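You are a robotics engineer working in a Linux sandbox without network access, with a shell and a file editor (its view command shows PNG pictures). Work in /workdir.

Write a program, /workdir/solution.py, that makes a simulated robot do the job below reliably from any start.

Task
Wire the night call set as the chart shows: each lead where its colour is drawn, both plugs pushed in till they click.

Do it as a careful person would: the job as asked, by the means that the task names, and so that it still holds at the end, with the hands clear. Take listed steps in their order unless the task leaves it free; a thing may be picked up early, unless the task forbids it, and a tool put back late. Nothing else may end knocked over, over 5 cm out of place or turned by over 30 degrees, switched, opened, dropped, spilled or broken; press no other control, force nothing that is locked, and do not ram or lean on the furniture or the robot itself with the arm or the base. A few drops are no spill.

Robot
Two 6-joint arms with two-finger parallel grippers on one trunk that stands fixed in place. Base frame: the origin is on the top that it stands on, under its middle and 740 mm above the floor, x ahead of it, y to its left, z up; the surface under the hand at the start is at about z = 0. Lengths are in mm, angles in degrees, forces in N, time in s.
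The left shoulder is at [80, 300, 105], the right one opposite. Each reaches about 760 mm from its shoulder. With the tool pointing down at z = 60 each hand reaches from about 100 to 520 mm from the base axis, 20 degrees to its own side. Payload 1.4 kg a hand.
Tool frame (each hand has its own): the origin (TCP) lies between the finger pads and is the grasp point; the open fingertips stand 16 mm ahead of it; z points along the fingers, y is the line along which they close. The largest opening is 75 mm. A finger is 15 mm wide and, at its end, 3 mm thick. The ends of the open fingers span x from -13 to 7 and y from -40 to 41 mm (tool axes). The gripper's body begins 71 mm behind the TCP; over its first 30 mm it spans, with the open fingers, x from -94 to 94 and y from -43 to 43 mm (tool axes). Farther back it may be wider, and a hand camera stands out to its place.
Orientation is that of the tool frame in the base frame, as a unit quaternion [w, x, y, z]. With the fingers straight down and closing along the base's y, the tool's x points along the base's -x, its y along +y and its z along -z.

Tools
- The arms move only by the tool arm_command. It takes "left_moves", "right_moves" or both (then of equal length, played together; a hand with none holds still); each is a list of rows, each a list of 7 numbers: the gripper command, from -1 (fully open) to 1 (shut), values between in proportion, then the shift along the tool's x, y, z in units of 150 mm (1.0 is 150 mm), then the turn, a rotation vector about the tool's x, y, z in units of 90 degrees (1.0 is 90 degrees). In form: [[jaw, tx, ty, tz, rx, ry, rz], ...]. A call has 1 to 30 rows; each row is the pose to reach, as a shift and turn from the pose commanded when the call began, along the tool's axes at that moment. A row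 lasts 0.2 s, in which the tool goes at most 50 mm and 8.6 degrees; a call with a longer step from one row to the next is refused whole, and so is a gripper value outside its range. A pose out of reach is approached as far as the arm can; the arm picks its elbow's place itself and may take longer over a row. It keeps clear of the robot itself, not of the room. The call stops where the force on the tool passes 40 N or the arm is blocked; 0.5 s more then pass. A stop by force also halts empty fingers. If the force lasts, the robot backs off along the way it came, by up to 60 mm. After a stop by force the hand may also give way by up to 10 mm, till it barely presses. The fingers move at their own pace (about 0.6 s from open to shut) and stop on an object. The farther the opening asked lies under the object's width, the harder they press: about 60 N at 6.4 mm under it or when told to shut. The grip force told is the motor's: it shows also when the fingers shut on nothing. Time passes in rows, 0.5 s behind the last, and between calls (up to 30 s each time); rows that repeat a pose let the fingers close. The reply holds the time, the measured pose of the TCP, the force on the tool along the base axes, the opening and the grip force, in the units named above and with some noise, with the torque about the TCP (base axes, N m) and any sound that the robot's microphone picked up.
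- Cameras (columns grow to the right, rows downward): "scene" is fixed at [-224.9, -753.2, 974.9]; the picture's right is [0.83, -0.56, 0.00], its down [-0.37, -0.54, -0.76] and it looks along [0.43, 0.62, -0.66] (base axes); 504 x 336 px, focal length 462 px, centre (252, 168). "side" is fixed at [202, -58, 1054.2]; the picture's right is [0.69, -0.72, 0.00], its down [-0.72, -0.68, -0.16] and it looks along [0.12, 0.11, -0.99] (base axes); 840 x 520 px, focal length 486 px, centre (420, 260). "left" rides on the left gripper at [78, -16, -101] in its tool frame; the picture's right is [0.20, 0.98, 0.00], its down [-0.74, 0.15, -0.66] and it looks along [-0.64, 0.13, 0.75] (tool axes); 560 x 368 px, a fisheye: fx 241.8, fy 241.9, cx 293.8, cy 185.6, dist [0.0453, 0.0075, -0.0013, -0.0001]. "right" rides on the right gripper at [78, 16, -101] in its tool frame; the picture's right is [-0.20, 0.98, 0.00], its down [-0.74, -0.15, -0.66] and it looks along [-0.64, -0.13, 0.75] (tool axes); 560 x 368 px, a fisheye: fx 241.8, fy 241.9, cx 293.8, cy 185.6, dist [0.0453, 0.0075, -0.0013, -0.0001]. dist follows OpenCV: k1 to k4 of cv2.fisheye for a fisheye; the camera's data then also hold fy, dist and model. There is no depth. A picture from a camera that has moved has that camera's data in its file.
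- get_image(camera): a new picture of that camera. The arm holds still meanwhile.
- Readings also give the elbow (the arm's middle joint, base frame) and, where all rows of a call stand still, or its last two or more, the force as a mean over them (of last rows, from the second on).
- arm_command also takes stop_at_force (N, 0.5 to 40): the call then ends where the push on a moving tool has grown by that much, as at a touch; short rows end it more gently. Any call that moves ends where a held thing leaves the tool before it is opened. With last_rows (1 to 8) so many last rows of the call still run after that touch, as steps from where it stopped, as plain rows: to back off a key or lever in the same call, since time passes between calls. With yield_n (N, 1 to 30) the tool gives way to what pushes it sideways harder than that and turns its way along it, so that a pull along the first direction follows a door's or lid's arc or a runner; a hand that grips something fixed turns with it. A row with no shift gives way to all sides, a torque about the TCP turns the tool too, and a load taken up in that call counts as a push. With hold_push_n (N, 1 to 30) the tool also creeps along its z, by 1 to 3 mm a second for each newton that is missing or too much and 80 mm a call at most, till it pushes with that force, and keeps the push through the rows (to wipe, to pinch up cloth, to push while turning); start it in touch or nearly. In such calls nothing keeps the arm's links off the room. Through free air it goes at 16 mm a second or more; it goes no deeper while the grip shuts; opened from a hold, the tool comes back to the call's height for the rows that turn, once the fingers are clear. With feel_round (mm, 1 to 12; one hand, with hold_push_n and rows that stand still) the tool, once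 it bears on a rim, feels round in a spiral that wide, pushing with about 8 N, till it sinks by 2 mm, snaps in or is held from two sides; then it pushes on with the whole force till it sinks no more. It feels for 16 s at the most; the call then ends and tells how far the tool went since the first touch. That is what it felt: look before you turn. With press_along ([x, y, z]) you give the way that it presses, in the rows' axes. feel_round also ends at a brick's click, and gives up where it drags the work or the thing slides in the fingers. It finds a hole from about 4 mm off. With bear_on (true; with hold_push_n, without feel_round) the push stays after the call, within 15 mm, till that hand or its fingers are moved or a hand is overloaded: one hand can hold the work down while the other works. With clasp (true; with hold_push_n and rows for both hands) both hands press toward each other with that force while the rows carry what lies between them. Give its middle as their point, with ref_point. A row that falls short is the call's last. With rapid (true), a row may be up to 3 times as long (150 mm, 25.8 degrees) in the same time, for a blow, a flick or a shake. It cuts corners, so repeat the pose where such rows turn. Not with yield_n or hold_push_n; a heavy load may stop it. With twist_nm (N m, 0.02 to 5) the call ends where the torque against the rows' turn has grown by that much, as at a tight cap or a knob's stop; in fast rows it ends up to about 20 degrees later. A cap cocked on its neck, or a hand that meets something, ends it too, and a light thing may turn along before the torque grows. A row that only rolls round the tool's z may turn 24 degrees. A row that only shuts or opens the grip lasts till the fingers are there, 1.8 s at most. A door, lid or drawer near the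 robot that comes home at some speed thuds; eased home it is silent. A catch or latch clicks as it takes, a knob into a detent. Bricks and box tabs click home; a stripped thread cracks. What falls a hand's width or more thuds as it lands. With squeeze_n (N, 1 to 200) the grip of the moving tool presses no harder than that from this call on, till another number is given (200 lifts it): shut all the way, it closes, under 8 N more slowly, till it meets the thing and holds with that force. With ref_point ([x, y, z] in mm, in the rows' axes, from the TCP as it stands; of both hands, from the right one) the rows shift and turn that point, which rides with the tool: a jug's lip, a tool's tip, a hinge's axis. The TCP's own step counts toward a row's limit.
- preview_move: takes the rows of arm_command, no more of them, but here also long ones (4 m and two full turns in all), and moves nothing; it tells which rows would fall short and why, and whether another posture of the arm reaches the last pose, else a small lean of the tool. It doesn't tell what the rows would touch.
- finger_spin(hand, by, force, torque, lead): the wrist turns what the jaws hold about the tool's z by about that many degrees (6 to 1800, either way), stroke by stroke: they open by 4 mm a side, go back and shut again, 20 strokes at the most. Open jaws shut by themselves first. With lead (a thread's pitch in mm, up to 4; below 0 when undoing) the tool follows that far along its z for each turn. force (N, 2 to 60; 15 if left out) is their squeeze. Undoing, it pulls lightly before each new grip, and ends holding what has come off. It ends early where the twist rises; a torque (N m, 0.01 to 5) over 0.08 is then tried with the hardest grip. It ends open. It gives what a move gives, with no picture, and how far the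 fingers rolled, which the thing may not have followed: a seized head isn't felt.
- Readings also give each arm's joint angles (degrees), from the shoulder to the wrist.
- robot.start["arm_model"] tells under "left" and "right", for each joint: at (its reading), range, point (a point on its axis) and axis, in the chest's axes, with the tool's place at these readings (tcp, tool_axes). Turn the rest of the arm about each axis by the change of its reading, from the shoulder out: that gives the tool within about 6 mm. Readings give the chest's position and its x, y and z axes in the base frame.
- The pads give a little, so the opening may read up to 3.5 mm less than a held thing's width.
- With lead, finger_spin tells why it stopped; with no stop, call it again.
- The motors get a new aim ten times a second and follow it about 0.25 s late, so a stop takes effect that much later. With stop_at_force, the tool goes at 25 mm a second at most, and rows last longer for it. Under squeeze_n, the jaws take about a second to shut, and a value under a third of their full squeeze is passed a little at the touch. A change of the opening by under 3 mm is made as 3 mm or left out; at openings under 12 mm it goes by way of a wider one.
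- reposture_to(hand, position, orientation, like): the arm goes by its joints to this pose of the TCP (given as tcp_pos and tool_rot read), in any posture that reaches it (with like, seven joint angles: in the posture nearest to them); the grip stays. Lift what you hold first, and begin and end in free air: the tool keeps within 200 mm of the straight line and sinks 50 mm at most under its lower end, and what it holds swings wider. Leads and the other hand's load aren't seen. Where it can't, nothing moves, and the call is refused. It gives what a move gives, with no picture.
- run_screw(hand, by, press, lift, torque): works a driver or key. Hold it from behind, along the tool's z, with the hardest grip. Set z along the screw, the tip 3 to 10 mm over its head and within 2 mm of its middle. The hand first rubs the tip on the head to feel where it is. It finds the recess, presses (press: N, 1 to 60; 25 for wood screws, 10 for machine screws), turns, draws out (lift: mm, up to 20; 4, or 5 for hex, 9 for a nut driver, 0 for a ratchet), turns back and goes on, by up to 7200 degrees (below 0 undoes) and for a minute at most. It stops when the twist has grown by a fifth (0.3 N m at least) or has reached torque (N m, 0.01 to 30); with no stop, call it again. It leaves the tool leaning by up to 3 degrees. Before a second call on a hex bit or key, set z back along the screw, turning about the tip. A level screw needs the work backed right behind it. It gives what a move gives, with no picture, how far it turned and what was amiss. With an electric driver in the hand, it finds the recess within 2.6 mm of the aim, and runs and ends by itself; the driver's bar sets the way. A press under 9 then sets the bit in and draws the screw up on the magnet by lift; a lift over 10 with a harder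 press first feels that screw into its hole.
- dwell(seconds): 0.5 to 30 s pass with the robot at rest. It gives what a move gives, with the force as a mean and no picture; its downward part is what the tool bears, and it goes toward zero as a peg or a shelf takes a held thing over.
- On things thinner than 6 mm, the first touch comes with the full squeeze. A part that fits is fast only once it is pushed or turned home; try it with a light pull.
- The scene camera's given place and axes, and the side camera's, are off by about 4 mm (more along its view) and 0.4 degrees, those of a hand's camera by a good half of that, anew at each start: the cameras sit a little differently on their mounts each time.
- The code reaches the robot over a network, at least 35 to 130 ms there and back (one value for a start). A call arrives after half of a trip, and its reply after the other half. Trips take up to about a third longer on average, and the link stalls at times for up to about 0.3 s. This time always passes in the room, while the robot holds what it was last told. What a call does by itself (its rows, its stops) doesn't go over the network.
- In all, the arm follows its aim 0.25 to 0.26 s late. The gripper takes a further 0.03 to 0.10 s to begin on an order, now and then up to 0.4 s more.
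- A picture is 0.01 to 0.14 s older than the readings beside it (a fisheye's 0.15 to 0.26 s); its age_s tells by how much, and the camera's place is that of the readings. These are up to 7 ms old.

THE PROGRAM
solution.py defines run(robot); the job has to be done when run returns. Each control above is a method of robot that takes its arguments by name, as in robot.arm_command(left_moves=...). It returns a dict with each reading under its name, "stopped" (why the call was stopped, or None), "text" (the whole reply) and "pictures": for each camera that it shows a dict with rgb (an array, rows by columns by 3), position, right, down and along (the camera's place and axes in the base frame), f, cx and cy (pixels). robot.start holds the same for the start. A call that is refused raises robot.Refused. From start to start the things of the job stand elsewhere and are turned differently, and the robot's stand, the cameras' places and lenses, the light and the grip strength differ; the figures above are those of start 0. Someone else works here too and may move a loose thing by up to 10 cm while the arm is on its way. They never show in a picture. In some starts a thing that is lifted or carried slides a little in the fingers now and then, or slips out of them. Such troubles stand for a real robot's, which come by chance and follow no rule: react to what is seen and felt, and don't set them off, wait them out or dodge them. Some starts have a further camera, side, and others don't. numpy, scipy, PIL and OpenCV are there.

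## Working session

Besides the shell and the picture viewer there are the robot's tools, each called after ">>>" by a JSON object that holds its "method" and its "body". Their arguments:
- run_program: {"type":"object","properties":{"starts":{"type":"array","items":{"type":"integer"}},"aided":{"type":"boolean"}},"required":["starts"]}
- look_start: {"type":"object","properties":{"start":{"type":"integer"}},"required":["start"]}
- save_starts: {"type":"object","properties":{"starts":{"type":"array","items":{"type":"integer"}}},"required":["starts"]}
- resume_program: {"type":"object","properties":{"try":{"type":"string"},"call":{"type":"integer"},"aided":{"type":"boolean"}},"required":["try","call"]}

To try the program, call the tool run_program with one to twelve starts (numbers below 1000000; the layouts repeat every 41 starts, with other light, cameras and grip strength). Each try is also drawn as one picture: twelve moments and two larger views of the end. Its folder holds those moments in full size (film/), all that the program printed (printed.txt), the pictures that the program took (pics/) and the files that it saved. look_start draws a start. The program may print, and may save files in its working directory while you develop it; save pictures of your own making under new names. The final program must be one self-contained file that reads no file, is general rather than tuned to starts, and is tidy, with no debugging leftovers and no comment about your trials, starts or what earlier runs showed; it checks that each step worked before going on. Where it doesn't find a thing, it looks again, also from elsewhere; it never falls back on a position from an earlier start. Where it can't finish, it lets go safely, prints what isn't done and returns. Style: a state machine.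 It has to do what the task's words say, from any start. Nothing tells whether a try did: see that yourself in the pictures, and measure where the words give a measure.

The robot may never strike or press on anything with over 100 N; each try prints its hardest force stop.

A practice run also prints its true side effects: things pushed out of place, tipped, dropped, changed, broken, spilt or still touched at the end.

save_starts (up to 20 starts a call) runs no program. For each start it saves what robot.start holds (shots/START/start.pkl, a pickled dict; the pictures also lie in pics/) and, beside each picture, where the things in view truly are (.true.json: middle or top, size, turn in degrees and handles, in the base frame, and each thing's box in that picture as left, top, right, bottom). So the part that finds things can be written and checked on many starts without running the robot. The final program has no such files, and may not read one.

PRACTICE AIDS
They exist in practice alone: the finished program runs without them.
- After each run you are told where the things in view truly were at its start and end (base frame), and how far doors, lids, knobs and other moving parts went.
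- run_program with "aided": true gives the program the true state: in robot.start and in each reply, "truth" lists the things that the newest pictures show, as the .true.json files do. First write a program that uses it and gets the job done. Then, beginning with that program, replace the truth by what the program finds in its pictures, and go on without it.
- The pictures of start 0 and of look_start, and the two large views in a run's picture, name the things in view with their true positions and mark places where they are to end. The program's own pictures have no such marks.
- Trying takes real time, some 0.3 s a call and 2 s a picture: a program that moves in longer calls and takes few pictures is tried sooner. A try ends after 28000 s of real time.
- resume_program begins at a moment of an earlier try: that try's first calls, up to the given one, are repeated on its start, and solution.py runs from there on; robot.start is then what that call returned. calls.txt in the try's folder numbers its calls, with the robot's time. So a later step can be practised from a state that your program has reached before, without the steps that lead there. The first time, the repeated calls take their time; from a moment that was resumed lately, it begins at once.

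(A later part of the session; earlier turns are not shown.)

```bash
cd /workdir/dev; ls; wc -l m*.py dbg.py; cat m0.py m1.py
```

```text
Gleft.npy
Gright.npy
base.py
build.py
core.py
dbg.py
e1.py
e2.py
e3.py
e4.py
e5.py
e6.py
e7.py
e8.py
e9.py
fing.py
geo.py
kfit.py
kin.py
m0.py
m1.pkl
m1.py
m2.pkl
m2.py
m3.py
m4.py
m5.py
m6.py
masks.py
mktemplate.py
model1.py
model2.py
mosaic.npy
off.py
old
ortho.py
plugs1.py
pr.py
res.py
sfm.pkl
sfm.py
t1.py
t10.py
t11.py
t12.py
t13.py
t14.py
t15.py
t16.py
t17.py
t18.py
t19.py
t2.py
t20.py
t21.py
t22.py
t23.py
t24.py
t25.py
t26.py
t27.py
t28.py
t3.py
t4.py
t5.py
t6.py
t7.py
t8.py
t9.py
table.py
template.txt
tl.py
tr.sh
view.py
   86 m0.py
   50 m1.py
  285 m2.py
  303 m3.py
  185 m4.py
  256 m5.py
  382 m6.py
   14 masks.py
   17 mktemplate.py
   34 model1.py
   22 model2.py
   72 dbg.py
 1706 total
"""Wire the night call set: five leads, ten plugs, as the chart shows."""
import base64
import copy
import zlib

import cv2
import numpy as np
from scipy.optimize import least_squares
from scipy.spatial.transform import Rotation

# Lengths are in mm, angles in degrees.  Poses are 4 x 4 matrices.  Unless a name says otherwise they are given in
# the set's frame: its origin is on the table under the middle of the row of sockets, x points into the sockets,
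# y along the row to the left and z up.

HANDS = ("left", "right")
SOCKET_Y = np.array([315, 210, 118.5, 74.5, 30.5, -13.5, -105, -189, -231, -315])
SOCKET_Z = 42.2

# What is printed on the fronts of the units (names, labels and socket rings): 1 mm a cell, ink from 0 to 7.
PRINT_SHAPE = (49, 721)
PRINT_CORNER = (360, 79.3)
PRINT = """
@@TEMPLATE@@
"""


class Trouble(Exception):
    """A step didn't go as it should."""


# ---------------------------------------------------------------------------------------------------- geometry

def pose(rotation, position):
    result = np.eye(4)
    result[:3, :3], result[:3, 3] = rotation, position
    return result


def inverse(frame):
    return pose(frame[:3, :3].T, -frame[:3, :3].T @ frame[:3, 3])


def apply(frame, points):
    return np.asarray(points, float) @ frame[:3, :3].T + frame[:3, 3]


def from_twist(twist):
    """The pose that is a shift (first three numbers) and a turn (last three)."""
    return pose(cv2.Rodrigues(np.radians(np.asarray(twist[3:6], float)))[0], twist[:3])


def to_twist(frame):
    return np.r_[frame[:3, 3], Rotation.from_matrix(frame[:3, :3]).as_rotvec(degrees=True)]


def nearest_rotation(matrix):
    u, _, v = np.linalg.svd(matrix)
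    return u @ v


def shifted(frame, shift):
    return pose(frame[:3, :3], frame[:3, 3] + shift)


def unit(vector):
    return vector / np.linalg.norm(vector, axis=-1, keepdims=True)


def grid(xs, ys, zs):
    return np.stack(np.meshgrid(xs, ys, zs, indexing="ij"), axis=-1).reshape(-1, 3).astype(float)


def heading(yaw):
    return np.array([np.cos(np.radians(yaw)), np.sin(np.radians(yaw)), 0.0])


def wrapped(angle):
    return (angle + 180) % 360 - 180


def hand_pose(position, yaw, tilt):
    """Fingers down, leaning forward by tilt, with the hand's camera looking along yaw."""
    turn = Rotation.from_euler("ZY", [yaw, -tilt], degrees=True).as_matrix()
    return pose(turn @ np.diag([-1.0, 1.0, -1.0]), position)


# ---------------------------------------------------------------------------------------------------- the arms

class Chain:
    """The kinematics of one arm in the base frame, by the angles that its six motors read."""
    JOINTS = [0, 1, 3, 4, 5, 6]

    def __init__(self, start, hand):
        model = start["arm_model"][hand]
        chest = pose(np.array(start["chest axes"]).T, start["chest position"])
        self.home = np.array(model["at"])[self.JOINTS]
        self.limits = np.array(model["range"])[self.JOINTS]
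        self.points = apply(chest, np.array(model["point"])[self.JOINTS])
        self.axes = unit(np.array(model["axis"])[self.JOINTS] @ chest[:3, :3].T)
        self.tool = chest @ pose(nearest_rotation(np.array(model["tool_axes"]).T), model["tcp"])

    def forward(self, angles):
        """The tool's pose, and the joints' axes and a point on each."""
        frame, axes, points = np.eye(4), np.empty((6, 3)), np.empty((6, 3))
        for i, turn in enumerate(np.radians(angles - self.home)):
            axes[i], points[i] = frame[:3, :3] @ self.axes[i], apply(frame, self.points[i])
            rotation = cv2.Rodrigues(self.axes[i] * turn)[0]
            frame = frame @ pose(rotation, self.points[i] - rotation @ self.points[i])
        return frame @ self.tool, axes, points

    def tool_at(self, angles):
        return self.forward(angles)[0]

    def jacobian(self, angles, point=(0, 0, 0)):
        """How a point of the tool shifts and the tool turns for each degree of each joint."""
        frame, axes, points = self.forward(angles)
        return np.vstack([np.radians(np.cross(axes, apply(frame, point) - points)).T, axes.T])

    def solve(self, goal, seed):
        """The angles that give the pose, or None."""
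        angles = np.array(seed, float)
        for _ in range(25):
            frame, axes, points = self.forward(angles)
            miss = np.r_[goal[:3, 3] - frame[:3, 3], np.degrees(cv2.Rodrigues(goal[:3, :3] @ frame[:3, :3].T)[0][:, 0])]
            if np.abs(miss).max() < 0.01:
                return angles
            jacobian = np.vstack([np.radians(np.cross(axes, frame[:3, 3] - points)).T, axes.T])
            step = np.linalg.solve(jacobian.T @ jacobian + 1e-4 * np.eye(6), jacobian.T @ miss)
            angles += step * min(1.0, 25 / np.abs(step).max())
        return None

    def margin(self, angles):
        """How far the nearest joint is from its limit."""
        return min((angles - self.limits[:, 0]).min(), (self.limits[:, 1] - angles).min())
```

```bash
cd /workdir/dev; cat m2.py m3.py
```

```text
# ---------------------------------------------------------------------------------------------------- pictures

# One finger (tool axes, y outward from its pad) and the gripper's body, as the corners of convex shapes.
FINGER = np.array([[6, 0, 16], [6, 3, 16], [-6, 0, 16], [-6, 3, 16], [7, 0, -66], [7, 26, -40], [7, 24, -66],
                   [-45, 0, -28], [-45, 12, -30], [-70, 0, -45], [-70, 24, -66]], float)
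FINGERTIP = np.array([[6, 0, 16], [6, 2.4, 16], [-6.3, 0, 16], [-6.3, 2.4, 16], [6.4, 0, -10], [6.4, 7, -10],
                      [-25, 0, -10], [-25, 7.8, -10]])
BODY = np.array([[x, y, z] for x in (-94, 10) for y in (-46, 46) for z in (-130, -62)], float)


def camera_pose(picture):
    axes = np.stack([picture["right"], picture["down"], picture["along"]], axis=1)
    return pose(nearest_rotation(axes), picture["position"])


class View:
    """A picture of a hand's fisheye camera.  Calibration.locate gives it its pose."""

    def __init__(self, picture, hand, angles, opening):
        self.hand, self.angles, self.opening = hand, angles, opening
        self.rgb = np.asarray(picture["rgb"]).astype(np.float32)
        self.gray = self.rgb.mean(axis=2)
        self.focal = np.array([picture["f"], picture["fy"]])
        self.centre = np.array([picture["cx"], picture["cy"]])
        self.distortion = np.r_[np.asarray(picture["dist"])[::-1], 1.0]
        self.camera = self.mount = self.free = self.lit = None
        self.marks = 0

    def pixels(self, points, camera=None):
        local = apply(inverse(self.camera if camera is None else camera), points)
        radius = np.hypot(local[..., 0], local[..., 1]) + 1e-9
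        angle = np.arctan2(radius, local[..., 2])
        bent = angle * np.polyval(self.distortion, np.minimum(angle, 1.6) ** 2)
        return self.centre + self.focal * local[..., :2] * (bent / radius)[..., None]

    def tool(self):
        return self.camera @ inverse(self.mount)

    def rays(self, pixels):
        """Unit directions through pixels."""
        flat = (np.asarray(pixels, float) - self.centre) / self.focal
        bent = np.linalg.norm(flat, axis=-1) + 1e-9
        angle = bent
        for _ in range(6):
            angle = bent / np.polyval(self.distortion, angle ** 2)
        local = np.concatenate([flat * (np.sin(angle) / bent)[..., None], np.cos(angle)[..., None]], axis=-1)
        return local @ self.camera[:3, :3].T

    def on_level(self, pixels, height):
        rays = self.rays(pixels)
        return self.camera[:3, 3] + rays * ((height - self.camera[2, 3]) / np.minimum(rays[..., 2:], -1e-3))

    @staticmethod
    def sample(image, pixels):
        return cv2.remap(image, np.asarray(pixels, np.float32), None, cv2.INTER_LINEAR)

    def shape_mask(self, corners, camera=None):
        """The pixels that a convex shape covers."""
        share = np.linspace(0, 1, 5)[:, None, None, None]
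        points = (corners[:, None] * share + corners[None] * (1 - share)).reshape(-1, 3)
        mask = np.zeros(self.gray.shape, np.uint8)
        outline = cv2.convexHull(np.round(self.pixels(points, camera) * 8).astype(np.int32))
        return cv2.fillConvexPoly(mask, outline, 1, shift=3)

    def finger(self, shape, side):
        return (shape + [0, self.opening / 2, 0]) * [1, side, 1]

    def fingertips(self, mount):
        """Points of the two open fingers (tool axes) and the pixels that show them, where these stand out clearly."""
        points, pixels = [], []
        for side in (1, -1):
            point = self.finger(np.array([6.0, 1.5, 12]), side)
            expected = self.pixels(point, mount)
            column, row = np.round(expected).astype(int)
            outline = (self.pixels(self.finger(FINGERTIP, side), mount) - [column - 12, row - 12]) * 8 + 3.5
            shape = cv2.fillConvexPoly(np.full((200, 200), 255, np.uint8), cv2.convexHull(np.round(outline).astype(np.int32)), 0)
            shape = cv2.GaussianBlur(cv2.resize(shape, (25, 25), interpolation=cv2.INTER_AREA).astype(np.float32), (0, 0), 0.8)
            seen = self.gray[row - 24:row + 25, column - 24:column + 25]
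            score = cv2.matchTemplate(seen, shape, cv2.TM_CCOEFF_NORMED)
            j, i = np.add(np.unravel_index(score[1:-1, 1:-1].argmax(), (23, 23)), 1)
            if score[j, i] > 0.94:
                points.append(point)
                pixels.append(expected + [i - 12 + parabola_peak(*score[j, i - 1:i + 2]),
                                          j - 12 + parabola_peak(*score[j - 1:j + 2, i])])
        return np.array(points), np.array(pixels)

    def set_mount(self, mount):
        """Given the camera's pose on the tool, mark the pixels that show neither the gripper nor the lens's rim."""
        self.mount = mount
        rows, columns = np.indices(self.gray.shape)
        self.lit = np.hypot(columns - self.centre[0], rows - self.centre[1]) < 282
        hidden = self.shape_mask(BODY, mount)
        for side in (1, -1):
            hidden |= self.shape_mask(self.finger(FINGER, side), mount)
        self.gripper = hidden > 0
        self.free = (self.lit & (cv2.dilate(hidden, np.ones((7, 7), np.uint8)) == 0)).astype(np.float32)


def parabola_peak(before, at, after):
    return 0.5 * (before - after) / min(before - 2 * at + after, -1e-9)


class Fronts:
    """Finds the print on the units' fronts in a picture."""
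    SCALE = 2
    BANDS = ((2, 15), (16, 29), (28, 48))

    def __init__(self):
        cells = np.frombuffer(zlib.decompress(base64.b64decode(PRINT)), np.uint8).reshape(PRINT_SHAPE)
        self.coarse = cv2.GaussianBlur(1 - cells.astype(np.float32) / 7, (0, 0), 1.0)
        rows, columns = np.indices((PRINT_SHAPE[0] * self.SCALE, PRINT_SHAPE[1] * self.SCALE), np.float32) / self.SCALE
        fine = cv2.remap(1 - cells.astype(np.float32) / 7, columns, rows, cv2.INTER_CUBIC, None, cv2.BORDER_REPLICATE)
        self.fine = cv2.GaussianBlur(fine, (0, 0), 0.5 * self.SCALE)
        self.patches = []
        for top, bottom in self.BANDS:
            inked = np.flatnonzero(cells[top + 2:bottom - 1].max(axis=0) > 1)
            for run in np.split(inked, np.flatnonzero(np.diff(inked) > 5) + 1):
                cuts = np.linspace(run[0] - 2, run[-1] + 2, 2 + (run[-1] - run[0]) // 23).round().astype(int)
                self.patches += [(top, bottom, left, right) for left, right in zip(cuts, cuts[1:])]

    @staticmethod
    def point(row, column):
        row, column = np.broadcast_arrays(row, column)
        return np.stack([0.0 * row, PRINT_CORNER[0] - column, PRINT_CORNER[1] - row], axis=-1)

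    def match(self, view, camera, reach):
        """Points of the fronts and the pixels that show them, each within reach (mm) of where camera puts it."""
        points, pixels, scale = [], [], self.SCALE
        for top, bottom, left, right in self.patches:
            middle = self.point((top + bottom) / 2, (left + right) / 2)
            probe = view.pixels(middle + [[0, 0, 0], [0, 1, 0], [0, 0, 1]], camera)
            if np.linalg.svd(probe[1:] - probe[0])[1][1] < 0.42 or middle[0] < camera[0, 3]:
                continue
            rows = np.arange((top - reach) * scale, (bottom + reach) * scale + 1) / scale
            columns = np.arange((left - reach) * scale, (right + reach) * scale + 1) / scale
            grid = view.pixels(self.point(rows[:, None], columns[None]), camera)
            free = view.sample(view.free, grid)
            if free.mean() < 0.4:
                continue
            patch = self.fine[top * scale:bottom * scale + 1, left * scale:right * scale + 1]
            seen = cv2.GaussianBlur(view.sample(view.gray, grid), (0, 0), 0.4 * scale)
            score = cv2.matchTemplate(seen, patch, cv2.TM_CCOEFF_NORMED)
            j, i = np.unravel_index(score.argmax(), score.shape)
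            inside = 0 < j < score.shape[0] - 1 and 0 < i < score.shape[1] - 1
            if not inside or score[j, i] < 0.7 or free[j:j + patch.shape[0], i:i + patch.shape[1]].min() < 0.5:
                continue
            down = (j + parabola_peak(*score[j - 1:j + 2, i])) / scale - reach
            across = (i + parabola_peak(*score[j, i - 1:i + 2])) / scale - reach
            points.append(middle)
            pixels.append(view.pixels(middle - [0, across, down], camera))
        return np.array(points).reshape(-1, 3), np.array(pixels).reshape(-1, 2)

    def guesses(self, view, camera):
        """Matches like those of match, for when the set's place isn't known yet: the likeliest places of its units."""
        found = []
        for distance in range(-70, 71, 14):
            ys, zs = camera[1, 3] + np.arange(300, -300, -1.0), np.arange(130, -20, -1.0)
            plane = np.stack(np.broadcast_arrays(float(distance), ys[None], zs[:, None]), axis=-1)
            grid = view.pixels(plane, camera)
            seen = cv2.GaussianBlur(view.sample(view.gray, grid), (0, 0), 1.0)
            for middle in (315, 210, 96, 8, -105, -210, -315):
                left = PRINT_CORNER[0] - middle - 38
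                score = cv2.matchTemplate(seen, self.coarse[:, left:left + 77], cv2.TM_CCOEFF_NORMED)
                j, i = np.unravel_index(score.argmax(), score.shape)
                rows, columns = np.array([8, 8, 38, 38]), np.array([8, 68, 8, 68])
                found.append((score[j, i], self.point(rows, left + columns), grid[j + rows, i + columns]))
        return [guess[1:] for guess in sorted(found, key=lambda guess: -guess[0])[:12]]


class Calibration:
    """A Kalman filter for the place of the set and for what the arms' readings are off by.

    Its state: the set's pose in the base frame, and for each arm its joints' offsets, their play, and the shift of
    the camera on its mount.  Every picture that shows the units' fronts corrects it.
    """
    PLAY = np.array([0.2, 0.15, 0.15, 0.25, 0.15, 0.15])
    PIXEL_NOISE = 0.25

    def __init__(self, start, chains):
        self.chains, self.fronts = chains, Fronts()
        self.state = np.r_[480.0, np.zeros(41)]
        arm = np.r_[1.5, 1.5, 1.5, 2.5, 2.5, 2.5, self.PLAY, 2.0, 2.0, 2.0, 0.25, 0.25, 0.25]
        self.spread = np.diag(np.r_[80, 200, 0.5, 0.1, 0.1, 10, arm, arm] ** 2)
        self.nominal = {hand: inverse(chains[hand].tool) @ camera_pose(start["pictures"][hand]) for hand in HANDS}
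        self.last_angles = {hand: chains[hand].home for hand in HANDS}

    @staticmethod
    def part(hand, name):
        first = 6 + 18 * HANDS.index(hand) + {"offset": 0, "play": 6, "mount": 12}[name]
        return slice(first, first + 6)

    def set_pose(self):
        """The set's frame in the base frame."""
        return from_twist(self.state[:6])

    def error(self, hand):
        return self.state[self.part(hand, "offset")] + self.state[self.part(hand, "play")]

    def mount(self, hand):
        return self.nominal[hand] @ from_twist(self.state[self.part(hand, "mount")])

    def tool(self, hand, angles):
        """Where the tool truly is at these readings."""
        return inverse(self.set_pose()) @ self.chains[hand].tool_at(angles + self.error(hand))

    def angles_for(self, hand, goal, seed):
        """The readings at which the tool truly is at goal, or None."""
        angles = self.chains[hand].solve(self.set_pose() @ goal, seed + self.error(hand))
        return None if angles is None else angles - self.error(hand)

    def camera(self, view):
        return self.tool(view.hand, view.angles) @ self.mount(view.hand)

    def correct(self, predict, measured, noise, columns):
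        """An iterated, robust Kalman step.  Returns the state's new spread and each measurement's miss."""
        before, jacobian = self.state.copy(), np.zeros((measured.size, self.state.size))
        for step in range(7):
            predicted = predict()
            if step in (0, 1, 3):
                for column in columns:
                    self.state[column] += 1e-3
                    jacobian[:, column] = (predict() - predicted).ravel() / 1e-3
                    self.state[column] -= 1e-3
            miss = np.linalg.norm(measured - predicted, axis=1)
            scale = max(1.5 * noise, 1.5 * np.median(miss))
            variance = np.repeat(noise ** 2 * (1 + (miss / scale) ** 2) ** 2, measured.shape[1])
            gain = np.linalg.solve(jacobian @ self.spread @ jacobian.T + np.diag(variance), jacobian @ self.spread).T
            self.state = before + gain @ ((measured - predicted).ravel() + jacobian @ (self.state - before))
        spread = self.spread - gain @ jacobian @ self.spread
        return (spread + spread.T) / 2, np.linalg.norm(measured - predict(), axis=1)

    def fit(self, view, points, pixels, noise):
        first = self.part(view.hand, "offset").start
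        return self.correct(lambda: view.pixels(points, self.camera(view)), pixels, noise,
                            [*range(6), *range(first, first + 18)])

    def learn_mount(self, view):
        """Correct the camera's place on the hand by where it sees the open fingers."""
        points, pixels = view.fingertips(self.mount(view.hand))
        if len(points):
            part = self.part(view.hand, "mount")
            self.spread, _ = self.correct(lambda: view.pixels(points, self.mount(view.hand)), pixels, 0.4,
                                          range(part.start, part.stop))

    def loosen(self, hand, angles):
        """The play of a joint is taken up anew as it moves."""
        keep = np.ones(self.state.size)
        part = self.part(hand, "play")
        keep[part] = 0.9 * np.exp(-np.abs(angles - self.last_angles[hand]) / 3)
        self.state *= keep
        self.spread *= np.outer(keep, keep)
        self.spread[part, part] += np.diag((1 - keep[part] ** 2) * self.PLAY ** 2)
        self.last_angles[hand] = angles

    def track(self, view, reaches):
        """Correct the state by matches sought within each of the reaches in turn.  Returns how many fit, and the spread."""
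        before = self.state.copy()
        for reach in reaches:
            points, pixels = self.fronts.match(view, self.camera(view), reach)
            if len(points) < 4:
                return 0, None
            self.state = before.copy()
            spread, miss = self.fit(view, points, pixels, self.PIXEL_NOISE)
        return int((miss < 0.8).sum()), spread

    def locate(self, view, search=False):
        """Give the view its pose, and learn from it.  With search, the set is sought in the whole picture."""
        if view.opening > 74:
            self.learn_mount(view)
        view.set_mount(self.mount(view.hand))
        self.loosen(view.hand, view.angles)
        before, spread = self.state.copy(), self.spread
        best = (0, before, spread)
        for guess in self.fronts.guesses(view, self.camera(view)) if search else [None]:
            self.state = before.copy()
            if guess is not None:
                self.fit(view, *guess, 1.5)
            count, new_spread = self.track(view, (7, 4, 2) if search else (5, 2))
            if count > best[0] and count >= (10 if search else 5):
< truncated lines 280-337 >
...(3)]).astype(np.float32)
            amounts = relative @ np.linalg.pinv(basis)
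            total = np.maximum(amounts.sum(axis=2), 0.3)
            shares[colour] = np.clip(amounts[..., 0] / total, 0, 1)
            misfits[colour] = np.linalg.norm(relative - np.maximum(amounts, [0, -1]) @ basis, axis=2) / total
    least = np.min(list(misfits.values()), axis=0)
    for colour in shares:
        shares[colour] *= (misfits[colour] <= least) & (misfits[colour] < 0.25)
    brightest = (relative * np.float32([1, 0.9, 0.65])).max(axis=2)
    around = cv2.blur(cv2.morphologyEx(relative[..., 0], cv2.MORPH_CLOSE, np.ones((31, 31), np.uint8)), (15, 15))
    around = np.clip(around, 0.6, 1.3)
    shares["black"] = np.clip((0.75 * around - brightest) / (0.75 * around - 0.27), 0, 1)
    for colour in ("blue", "green", "red"):
        shares[colour] *= np.clip((brightest - 0.22) / 0.15, 0, 1)
        shares["black"] *= np.clip(2 - 3 * shares[colour], 0, 1)
    coloured = (np.max([shares[colour] for colour in misfits], axis=0) > 0.7).astype(np.uint8)
    shaded = cv2.dilate(coloured, cv2.getStructuringElement(cv2.MORPH_ELLIPSE, (19, 19))) > 0
    shares["black"] = np.where(shaded, np.clip((shares["black"] - 0.65) / 0.3, 0, 1), shares["black"])
    return shares


def outside(view, frame, rings, pixels, camera=None):
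    """How far the pixels lie outside the outline of a convex part of a plug."""
    return (pixels @ DIRECTIONS - (view.pixels(apply(frame, rings), camera) @ DIRECTIONS).max(axis=0)).max(axis=1)


def coverage(view, kind, frame, pixels, camera=None, softness=0.7):
    distance = np.minimum(outside(view, frame, kind.grip, pixels, camera), outside(view, frame, kind.boot, pixels, camera))
    return 1 / (1 + np.exp(np.clip(distance / softness, -30, 30)))


def pixels_around(view, kind, frame, usable, margin, camera=None):
    """The usable pixels on and near a plug's outline, but for those where its cord leaves."""
    outline = view.pixels(apply(frame, np.r_[kind.grip, kind.boot]), camera)
    low = np.maximum(outline.min(axis=0) - margin, 0).astype(int)
    high = np.maximum(outline.max(axis=0) + margin + 1, 0).astype(int)
    pixels = np.argwhere(usable[low[1]:high[1], low[0]:high[0]] > 0)[:, ::-1] + low
    cord = kind.rings((-kind.half - 11, 5), (-kind.half - 25, 9))
    near = np.minimum(outside(view, frame, kind.grip, pixels, camera), outside(view, frame, kind.boot, pixels, camera)) < margin
    return pixels[near & (outside(view, frame, cord, pixels, camera) > 0)]


class Sighting:
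    """A plug that lies on the table, as one picture shows it."""

    def __init__(self, tabletop, colour, frame, fit, cord):
        self.tabletop, self.colour, self.frame, self.fit, self.cord = tabletop, colour, frame, fit, cord
        self.kind, self.position, self.yaw = KINDS[colour], frame[:3, 3], yaw_of(frame)
        self.merit = fit + 0.2 * cord - np.linalg.norm(self.position - tabletop.view.camera[:3, 3]) / 2000


def distinct(sightings):
    """The best sighting of each plug, the best of all first."""
    kept = []
    for sighting in sorted(sightings, key=lambda sighting: -sighting.merit):
        if not any(other.colour == sighting.colour and np.linalg.norm(other.position - sighting.position) < 14 for other in kept):
            kept.append(sighting)
    return kept


def others(colour):
    return [other for other in KINDS if other != colour]


class Tabletop:
    """What one picture shows of the table."""

    def __init__(self, view):
        self.view, self.wood = view, wood_colour(view)
        self.shares = colour_shares(view, self.wood)

    def share(self, colours):
        return np.max([self.shares[colour] for colour in colours], axis=0)

    def at(self, points, colours, slack=0):
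        """How much of a lead of these colours is seen at each point, or within slack pixels of it."""
        pixels = self.view.pixels(points.reshape(-1, points.shape[-2], 3))
        share = cv2.dilate(self.share(colours) * self.view.free, np.ones((2 * slack + 1,) * 2))
        return self.view.sample(share, pixels).reshape(points.shape[:-1])

    def distances(self, points):
        """How far off each point is seen: infinitely if it is hidden."""
        pixels = self.view.pixels(points.reshape(-1, points.shape[-2], 3))
        visible = self.view.sample(self.view.free, pixels).reshape(points.shape[:-1]) > 0.9
        return np.where(visible, np.linalg.norm(points - self.view.camera[:3, 3], axis=-1), np.inf)

    def cord_behind(self, colour, frame):
        """How plainly a cord leaves a plug's rear end, from 0 to 1."""
        turns, lengths = np.radians(np.arange(-40, 41, 4))[:, None], np.arange(3, 19, 2.0)
        points = np.broadcast_arrays(-KINDS[colour].half - 8 - lengths * np.cos(turns), lengths * np.sin(turns), -1.0)
        return min(1.0, 1.5 * self.at(apply(frame, np.stack(points, axis=-1)), [colour]).mean(axis=1).max())

    def fit_plug(self, colour, position, yaw):
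        """Fit a plug that lies on the table to the pixels of its colour.  Other leads may lie across it."""
        view, kind = self.view, KINDS[colour]
        usable = view.free * (cv2.dilate(self.share(others(colour)) * (self.shares[colour] < 0.5), np.ones((3, 3))) < 0.6)
        distance = np.linalg.norm(position - view.camera[:3, 3])
        values = np.r_[position[:2], yaw]

        def frame(values):
            return plug_pose([values[0], values[1], kind.radius], values[2])

        for margin, softness in ((5, 1.0), (2.5, 0.5)):
            pixels = pixels_around(view, kind, frame(values), usable, max(3, margin * view.focal[0] / distance))
            if len(pixels) < 40:
                return None
            pixels = pixels[::1 + len(pixels) // 900]
            seen = self.shares[colour][pixels[:, 1], pixels[:, 0]]
            start = values
            values = start + least_squares(lambda step: coverage(view, kind, frame(start + step), pixels, None, softness) - seen,
                                           np.zeros(3), loss="soft_l1", f_scale=0.4, x_scale=[1, 1, 4], xtol=0.01, max_nfev=10).x
        drawn = coverage(view, kind, frame(values), pixels, None, 0.5)
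        fit = 1 - ((drawn - seen) ** 2).sum() / max((drawn ** 2).sum(), 1)
        outline = view.pixels(apply(frame(values), np.r_[kind.grip, kind.boot]))[None]
        if fit < 0.65 or view.sample(view.free, outline).mean() < 0.93 or view.sample(usable, outline).mean() < 0.35:
            return None
        return Sighting(self, colour, frame(values), fit, self.cord_behind(colour, frame(values)))

    def plugs(self, colours, near=None, within=None):
        """The plugs of these colours that lie on the table, or on it within some distance of a point."""
        view, found = self.view, []
        spots = view.on_level(np.stack(np.indices(view.gray.shape)[::-1], axis=-1), 6.5)
        distances = np.linalg.norm(spots - view.camera[:3, 3], axis=-1)
        table = (view.free > 0) & (spots[..., 0] < -8) & (distances < 420)
        if near is not None:
            table &= np.linalg.norm(spots - near, axis=-1) < within
        for colour in colours:
            covered = ((self.shares[colour] > 0.5) & table).astype(np.uint8)
            thickness = (cv2.distanceTransform(covered, cv2.DIST_L2, 5) - 0.3) * distances / view.focal[0]
            count, labels = cv2.connectedComponents((thickness > 0.62 * KINDS[colour].radius).astype(np.uint8))
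            for label in range(1, count):
                core = spots[labels == label]
                if len(core) < 4 or thickness[labels == label].max() > 14:
                    continue
                middle = core.mean(axis=0)
                axis = np.linalg.svd((core - middle)[:, :2], full_matrices=False)[2][0]
                yaw = np.degrees(np.arctan2(axis[1], axis[0]))
                found += [self.fit_plug(colour, middle + 1.5 * heading(turn), turn) for turn in (yaw, yaw + 180)]
        return distinct([sighting for sighting in found if sighting])

    def covers(self, plug):
        """Whether leads fill the place of a plug here, as they do if it still lies there, half hidden."""
        return self.at(apply(plug.frame, grid(np.arange(-12, 13, 3), [-3, 0, 3], [2])), KINDS).mean() > 0.7

    def fit_cord(self, colour, frame):
        """The pose of the piece of cord that lies nearest to a pose, or None."""
        frames = [frame @ plug_pose([0, y, 0], yaw) for y in np.arange(-14, 14.1, 0.7) for yaw in range(-24, 25, 4)]
        lines = grid(np.arange(-10, 7, 2), [-6, -1.5, 0, 1.5, 6], [0])
        seen = self.at(np.array([apply(frame, lines) for frame in frames]), [colour]).reshape(len(frames), -1, 5).mean(axis=1)
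        scores = seen @ [-0.4, 0.3, 0.4, 0.3, -0.4] - [np.linalg.norm((other - frame)[:3, 3]) / 100 for other in frames]
        return frames[scores.argmax()] if scores.max() > 0.4 else None


def cords_at(tabletops, points, colours):
    """Whether a lead of these colours lies at each point (0 to 1), by the picture that shows it from nearest."""
    amounts = np.array([tabletop.at(points, colours) for tabletop in tabletops])
    distances = np.array([tabletop.distances(points) for tabletop in tabletops])
    nearest = np.take_along_axis(amounts, distances.argmin(axis=0)[None], axis=0)[0]
    return np.where(np.isfinite(distances.min(axis=0)), np.clip(2.5 * nearest - 0.75, 0, 1), 0.1)


def occupied(tabletops, points, colours):
    """Whether a lead of these colours is at each point in space (0 to 1): all near pictures have to agree."""
    amounts = np.array([tabletop.at(points, colours, slack=1) for tabletop in tabletops])
    distances = np.array([tabletop.distances(points) for tabletop in tabletops])
    near = distances <= np.clip(np.sort(distances, axis=0)[:2][-1], 400, 520)
    return np.clip(3 * np.where(near, amounts, 1).min(axis=0) - 1, 0, 1) * near.any(axis=0)


def follow_cord(tabletops, plug):
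    """Places along a plug's cord: how far each lies behind the plug, and its pose with x toward the plug."""
    point, yaw = apply(plug.frame, [-26, 0, 0]) * [1, 1, 0] + [0, 0, 3], plug.yaw
    turns = np.arange(-30, 31, 5)
    for behind in range(34, 150, 8):
        lines = point - np.array([heading(yaw + turn) for turn in turns])[:, None] * np.arange(2, 17, 2)[:, None]
        scores = cords_at(tabletops, lines, [plug.colour]).mean(axis=1) - (turns / 90) ** 2
        if scores.max() < 0.3:
            return
        yaw += turns[scores.argmax()]
        point = point - 8 * heading(yaw)
        yield behind, plug_pose(point, yaw)


def rim_scores(view, held, radius, angles, colour, offsets):
    """How plainly a picture shows a held grip's rim (at these angles from its top), with its middle at each of the offsets."""
    outward = np.c_[0 * angles, np.sin(np.radians(angles)), np.cos(np.radians(angles))]
    unlike = cv2.GaussianBlur(np.linalg.norm(view.rgb - colour, axis=2).astype(np.float32), (0, 0), 0.5)
    inner, outer = (view.sample(unlike, view.pixels(apply(held, offsets[:, None] + (radius + side) * outward), view.mount))
                    for side in (-0.55, 0.55))
    edge = (outer - inner) / (0.35 * inner + 25)
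    return (edge / (1 + np.abs(edge) / 2)).mean(axis=1)


def fit_held(view, colour, held, wood):
    """A plug's pose in the hand, from the rims at both ends of its grip; None if they aren't seen."""
    kind = KINDS[colour]
    rear_end = apply(held, grid([-kind.half], np.arange(-5, 5.1, 0.5), np.arange(-9, 9.1, 0.5)))
    seen = view.sample(view.rgb, view.pixels(rear_end[None], view.mount))[0]
    likeness = -seen.sum(axis=1) if colour == "black" else seen / wood @ (kind.tint - kind.tint.mean())
    lit = np.median(seen[likeness >= np.percentile(likeness, 70)], axis=0)
    xs, ys, zs = np.arange(-6, 6.1, 1.5), np.arange(-1.5, 1.6, 0.5), np.arange(-10, 10.1, 0.25)
    offsets, shape = grid(xs, ys, zs), (len(xs), len(ys), len(zs))
    rear = rim_scores(view, held, kind.radius - 0.1, np.arange(0, 360, 10), lit, offsets - [kind.half, 0, 0])
    front = rim_scores(view, held, kind.radius - 0.7, np.arange(-40, 41, 8), lit if colour == "black" else lit / 2,
                       offsets + [kind.half, 0, 0])
    rear, front = np.broadcast_arrays(rear.reshape(shape)[..., None], front.reshape(shape)[..., None, :])
    x, y, z_rear, z_front = np.meshgrid(xs, ys, zs, zs, indexing="ij")
    z, pitch = (z_rear + z_front) / 2, np.degrees(np.arctan((z_front - z_rear) / (2 * kind.half)))
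    scores = rear + 0.5 * front - 0.02 * ((x / 2) ** 2 + y ** 2 + (z / 4) ** 2 + (pitch / 9) ** 2)
    best = np.unravel_index(scores.argmax(), scores.shape)
    return held @ plug_pose([x[best], y[best], z[best]], 0, pitch[best]) if rear[best] > 0.15 and front[best] > 0.3 else None


def in_socket(tabletops, socket, colour):
    """Whether a plug of this colour sticks in a socket; None if no picture shows the place."""
    misses = []
    for tabletop in tabletops:
        points = grid(np.arange(-29, -18), [SOCKET_Y[socket]], [SOCKET_Z + 2])[None]
        if tabletop.distances(points).max() < 480:
            seen = np.median(tabletop.view.sample(tabletop.view.rgb, tabletop.view.pixels(points))[0], axis=0)
            miss = np.log((seen + 1) / tabletop.wood / KINDS[colour].tint)
            misses.append(np.linalg.norm(miss - 0.5 * miss.mean()))
    return bool(min(misses) < 0.45) if misses else None


# ---------------------------------------------------------------------------------------------------- the chart

INKS = {"black": (0.2, 0.2, 0.2), "blue": (0.25, 0.45, 0.85), "green": (0.25, 0.65, 0.35), "red": (0.9, 0.27, 0.25),
        "yellow": (0.97, 0.8, 0.2)}


def wiring_on_chart(view):
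    """The colour for each socket, from left to right, or None.

    The leads are drawn hanging from the row of sockets, so a level line just under that row crosses ten strokes.
    """
    plane = np.stack(np.broadcast_arrays(200.0, np.arange(420, -420, -1.0), np.arange(420, 80, -1.0)[:, None]), axis=-1)
    pixels = view.pixels(plane)
    picture = cv2.blur(view.sample(view.rgb * view.free[..., None], pixels), (1, 7))
    paper = cv2.blur(cv2.morphologyEx(picture, cv2.MORPH_CLOSE, np.ones((1, 17))), (5, 5))
    white = paper.min(axis=2) > 0.7 * np.percentile(paper.min(axis=2), 95)
    ink = (1 - picture / np.maximum(paper, 1)) * cv2.erode(white.astype(np.uint8), np.ones((3, 15)))[..., None]
    darkening = unit(1 - np.array(list(INKS.values())))
    readings = []
    for row in ink:
        inked = np.flatnonzero(row.max(axis=1) > 0.35)
        strokes = [run for run in np.split(inked, np.flatnonzero(np.diff(inked) > 1) + 1) if len(run) > 1]
        colours = tuple(list(INKS)[(darkening @ row[stroke].sum(axis=0)).argmax()] for stroke in strokes)
        if sorted(colours) == sorted(2 * list(INKS)):
            readings.append(colours)
    best = max(readings, key=readings.count, default=None)
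    return best if readings.count(best) >= max(10, 0.8 * len(readings)) else None
```

```bash
cd /workdir/dev; tail -12 m2.py; head -55 m3.py; cat m4.py
```

```text
        for guess in self.fronts.guesses(view, self.camera(view)) if search else [None]:
            self.state = before.copy()
            if guess is not None:
                self.fit(view, *guess, 1.5)
            count, new_spread = self.track(view, (7, 4, 2) if search else (5, 2))
            if count > best[0] and count >= (10 if search else 5):
                best = (count, self.state.copy(), new_spread)
        view.marks, self.state, self.spread = best
        view.camera, view.mount = self.camera(view), self.mount(view.hand)
        return view.marks > 0


# ---------------------------------------------------------------------------------------------------- the plugs

class Kind:
    """A lead's colour (as shares of the table's red, green and blue) and the shape of its plugs.

    A plug's frame has its origin in the middle of the grip and its x along the pin.
    """

    def __init__(self, tint, radius, half, pin, pin_radius):
        self.tint, self.radius, self.half, self.pin, self.pin_radius = np.array(tint), radius, half, pin, pin_radius
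        self.tip = half + pin
        self.grip = self.rings((-half, radius - 0.3), (half, radius - 0.3))
        self.boot = self.rings((-half - 9.5, 2.8), (-half, 3.6))

    @staticmethod
    def rings(*sections):
        angles = np.linspace(0, 2 * np.pi, 24, endpoint=False)
        return np.concatenate([np.c_[np.full(24, x), r * np.cos(angles), r * np.sin(angles)] for x, r in sections])


KINDS = {"black": Kind((0.24, 0.25, 0.30), 6.0, 15, 9, 2.75),
         "blue": Kind((0.29, 0.57, 1.42), 7.5, 15, 30, 3.2),
         "green": Kind((0.32, 0.82, 0.56), 6.2, 16, 11, 1.6),
         "red": Kind((1.09, 0.41, 0.46), 7.5, 15, 30, 3.2),
         "yellow": Kind((1.24, 1.26, 0.36), 6.2, 16, 11, 1.6)}
DIRECTIONS = np.stack([np.cos(np.arange(64) * np.pi / 32), np.sin(np.arange(64) * np.pi / 32)])


def plug_pose(position, yaw, pitch=0.0):
    return pose(Rotation.from_euler("ZY", [yaw, -pitch], degrees=True).as_matrix(), position)


def yaw_of(frame):
    return np.degrees(np.arctan2(frame[1, 0], frame[0, 0]))


def wood_colour(view):
    """The table's colour in this picture."""
    pixels = np.stack(np.indices(view.gray.shape)[::-1], axis=-1)[::4, ::4]
    spots = view.on_level(pixels, 0)
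    near = np.linalg.norm(spots - view.camera[:3, 3], axis=-1) < 420
    table = near & (spots[..., 0] < -15) & (spots[..., 0] > -420) & (view.free[::4, ::4] > 0)
    return np.median(view.rgb[::4, ::4][table], axis=0)


def colour_shares(view, wood):
    """For each colour, how much of each pixel it covers, from 0 (bare wood) to 1."""
    relative = cv2.GaussianBlur(view.rgb, (0, 0), 0.6) / wood.astype(np.float32)
    shares, misfits = {}, {}
    for colour, kind in KINDS.items():
        if colour != "black":
            basis = np.stack([kind.tint, np.ones(3)]).astype(np.float32)
            amounts = relative @ np.linalg.pinv(basis)
            total = np.maximum(amounts.sum(axis=2), 0.3)
            shares[colour] = np.clip(amounts[..., 0] / total, 0, 1)
# ---------------------------------------------------------------------------------------------------- moving

class Rig:
    """Moves the arms in the set's frame and takes their pictures.

    The joints are soft and stick: a joint that turns trails its aim by its friction, around a sag that depends on
    the posture and is learnt from the readings.  A push bends each joint by its torque, and the links by a little
    more that the motors don't read.  All this is added to the aim.
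    """
    FRICTION = np.array([0.3, 0.6, 0.75, 0.5, 0.45, 0.35])
    STIFFNESS = np.array([80.0, 80, 80, 10, 10, 10])
    FLEX = np.array([0.0018, 0.0018, 0.0018, 0, 0, 0])

    def __init__(self, robot):
        self.robot, self.reading = robot, robot.start
        self.chains = {hand: Chain(robot.start, hand) for hand in HANDS}
        self.calibration = Calibration(robot.start, self.chains)
        self.angles = {hand: self.chains[hand].home.copy() for hand in HANDS}
        self.aim = {hand: self.chains[hand].home.copy() for hand in HANDS}
        self.sag = {hand: np.zeros(6) for hand in HANDS}
        self.jaw = {hand: 75.0 for hand in HANDS}
        self.clicked = False

    def take(self, reading):
        self.reading = reading
        self.clicked |= any(line.startswith("heard") and ("snap" in line or "click" in line)
                            for line in reading["text"].splitlines())
        for hand, chain in self.chains.items():
            w, x, y, z = reading[hand + "_tool_rot"]
            tool = pose(Rotation.from_quat([x, y, z, w]).as_matrix(), reading[hand + "_tcp_pos"])
            joints = np.array(reading[hand + "_joint angles"])[Chain.JOINTS]
            solved = chain.solve(tool, joints)
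            self.angles[hand] = joints if solved is None else solved

    def tool(self, hand):
        return self.calibration.tool(hand, self.angles[hand])

    def shoulder(self, hand):
        return apply(inverse(self.calibration.set_pose()), self.chains[hand].points[0])

    def opening(self, hand):
        return self.reading[hand + "_grip_width"]

    def reach(self, hand, goal, spare=5):
        """The readings at a pose, or None if a joint would come within spare degrees of its limit."""
        chain = self.chains[hand]
        in_base = self.calibration.set_pose() @ goal
        swing = np.degrees(np.arctan2(*(in_base[:2, 3] - chain.points[0, :2])[::-1]))
        roll = np.clip(wrapped(yaw_of(in_base) + 180 - swing), -110, 110)
        seed = np.array([swing * chain.axes[0, 2], 15, 110, 35, 90, roll * chain.axes[5, 2]])
        angles = self.calibration.angles_for(hand, goal, seed)
        return angles if angles is not None and chain.margin(angles) > spare else None

    def rest_aim(self, hand):
        """Make the arm's aim the pose that it reads, so that it presses on nothing and its aim is known."""
        self.aim[hand] = self.angles[hand]
        try:
            self.take(self.robot.reposture_to(hand=hand, position=self.reading[hand + "_tcp_pos"],
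                                              orientation=self.reading[hand + "_tool_rot"],
                                              like=self.reading[hand + "_joint angles"]))
        except self.robot.Refused:
            pass

    def rows(self, hand, aims):
        """Rows through the aims, with more of them where a step would be too long."""
        chain, kept, previous = self.chains[hand], [], self.aim[hand]
        for aim in aims:
            aim = np.clip(aim, chain.limits[:, 0] + 0.2, chain.limits[:, 1] - 0.2)
            step = to_twist(inverse(chain.tool_at(previous)) @ chain.tool_at(aim))
            count = int(max(np.linalg.norm(step[:3]) / 46, np.linalg.norm(step[3:]) / 7.8)) + 1
            kept += list(np.linspace(previous, aim, count + 1)[1:])
            previous = aim
        return kept

    def send(self, aims, rest=0):
        """Play the joint aims (a list for each hand), with rest rows at the end."""
        aims = {hand: self.rows(hand, path) for hand, path in aims.items()}
        count = max(len(path) for path in aims.values()) + rest
        for first in range(0, count, 30):
            moves, last = {}, {}
            for hand, path in aims.items():
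                part = (path + [path[-1]] * count)[first:min(first + 30, count)]
                origin = inverse(self.chains[hand].tool_at(self.aim[hand]))
                steps = [to_twist(origin @ self.chains[hand].tool_at(angles)) / [150, 150, 150, 90, 90, 90] for angles in part]
                moves[hand + "_moves"] = [[1 - 2 * self.jaw[hand] / 75, *map(float, step)] for step in steps]
                last[hand] = part[-1]
            try:
                self.take(self.robot.arm_command(**moves))
            except self.robot.Refused as refusal:
                raise Trouble(refusal)
            stop = self.reading["stopped"]
            if stop:
                for hand in aims:
                    self.rest_aim(hand)
                raise Trouble(stop)
            self.aim.update(last)

    def plan(self, hand, goals, pace):
        """The readings along straight lines through the goals, at about pace mm a row."""
        angles, here, path = self.angles[hand], self.tool(hand), []
        for goal in goals:
            shift, turn = goal[:3, 3] - here[:3, 3], to_twist(inverse(here) @ goal)[3:]
            rows = int(max(np.linalg.norm(shift) / pace, np.linalg.norm(turn) / 6.5)) + 1
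            shares = np.arange(1, rows + 1) / rows
            for share in np.r_[shares[:-1], 1 - 0.3 / rows, 1] if goal is goals[-1] else shares:
                between = shifted(here @ from_twist(np.r_[0, 0, 0, turn * share]), shift * share)
                angles = self.calibration.angles_for(hand, between, angles)
                if angles is None or self.chains[hand].margin(angles) < -8:
                    raise Trouble("the way is out of reach")
                path.append(angles)
            here = goal
        return path

    def angles_at(self, hand, goal):
        return self.plan(hand, [goal], 1000)[-1]

    def aims_along(self, hand, path):
        """The aims that make the joints follow a path, and the way that each joint turns last."""
        way, previous, aims = np.zeros(6), self.angles[hand], []
        lead = np.clip(self.aim[hand] - self.angles[hand] - self.sag[hand], -self.FRICTION, self.FRICTION)
        for angles in path:
            turning = np.abs(angles - previous) > 0.1
            way = np.where(turning, np.sign(angles - previous), way)
            previous = np.where(turning, angles, previous)
            lead = np.where(turning, 0.8 * way * self.FRICTION, lead)
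            aims.append(angles + self.sag[hand] + lead)
        return aims, way

    def move(self, goals, pace=45, rest=0, touching=False):
        """Move each hand along straight lines through its goals, and check that it gets there."""
        plans = {hand: self.aims_along(hand, self.plan(hand, poses, pace)) for hand, poses in goals.items()}
        self.send({hand: aims for hand, (aims, _) in plans.items()}, rest)
        for hand, (_, way) in plans.items():
            if np.linalg.norm(self.tool(hand)[:3, 3] - goals[hand][-1][:3, 3]) > 25:
                self.rest_aim(hand)
                raise Trouble("the %s hand is held back" % hand)
            if not touching:
                lead = self.aim[hand] - self.angles[hand] - self.sag[hand]
                friction = np.where(way != 0, 0.8 * way * self.FRICTION, np.clip(lead, -self.FRICTION, self.FRICTION))
                self.sag[hand] = np.clip(self.sag[hand] + 0.5 * np.clip(lead - friction, -0.6, 0.6), -2.5, 2.5)

    def settle(self, hand, start, goal, trim):
        """Go from start to the nearby goal so that every joint arrives from one side, which ends repeatably."""
        first, last = (self.angles_at(hand, place) + self.sag[hand] + trim for place in (start, goal))
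        way = np.where(last - first < -0.15, -1, 1)
        lead = way * self.FRICTION
        self.send({hand: [first - lead, first - lead - 0.5 * way, first, first + lead]
                   + [first + (last - first) * share + lead for share in (0.4, 0.7, 0.9, 1)]})

    def torques(self, hand, angles, point, force):
        """The joints' torques while a point of the tool pushes along x."""
        levers = np.degrees(self.chains[hand].jacobian(angles + self.calibration.error(hand), point)[:3]) / 1000
        return levers.T @ self.calibration.set_pose()[:3, 0] * force

    def pushing(self, hand, goal, point, force):
        """The aim that keeps the tool at goal while a point of it pushes along x."""
        angles = self.angles_at(hand, goal)
        return angles + self.sag[hand] + np.degrees(self.torques(hand, angles, point, force) * (1 / self.STIFFNESS + self.FLEX))

    def strongest(self, hand, point):
        """The push along x, by a point of the tool, at which a joint gives way nearly as far as the arm allows."""
        return 24 / np.abs(np.degrees(self.torques(hand, self.angles[hand], point, 1) / self.STIFFNESS)).max()

    def bent_tool(self, hand, point, force):
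        """Where the tool is while a point of it pushes along x."""
        angles = self.angles[hand]
        return self.calibration.tool(hand, angles - np.degrees(self.torques(hand, angles, point, force) * self.FLEX))

    def set_jaw(self, hand, opening):
        """Open or shut the fingers.  A stop halts them, so they are then told once more."""
        self.jaw[hand] = opening
        try:
            self.send({hand: [self.aim[hand]]}, rest=1)
        except Trouble:
            self.send({hand: [self.aim[hand]]}, rest=1)

    def look(self, hand, search=False, learn=True):
        """A picture with its pose.  Without learn it leaves the calibration alone, as for an arm that is bent by a push."""
        picture = self.robot.get_image(camera=hand)["pictures"][hand]
        angles = self.chains[hand].solve(camera_pose(picture) @ inverse(self.calibration.nominal[hand]), self.angles[hand])
        view = View(picture, hand, self.angles[hand] if angles is None else angles, self.opening(hand))
        (self.calibration if learn else copy.deepcopy(self.calibration)).locate(view, search)
        return view
```

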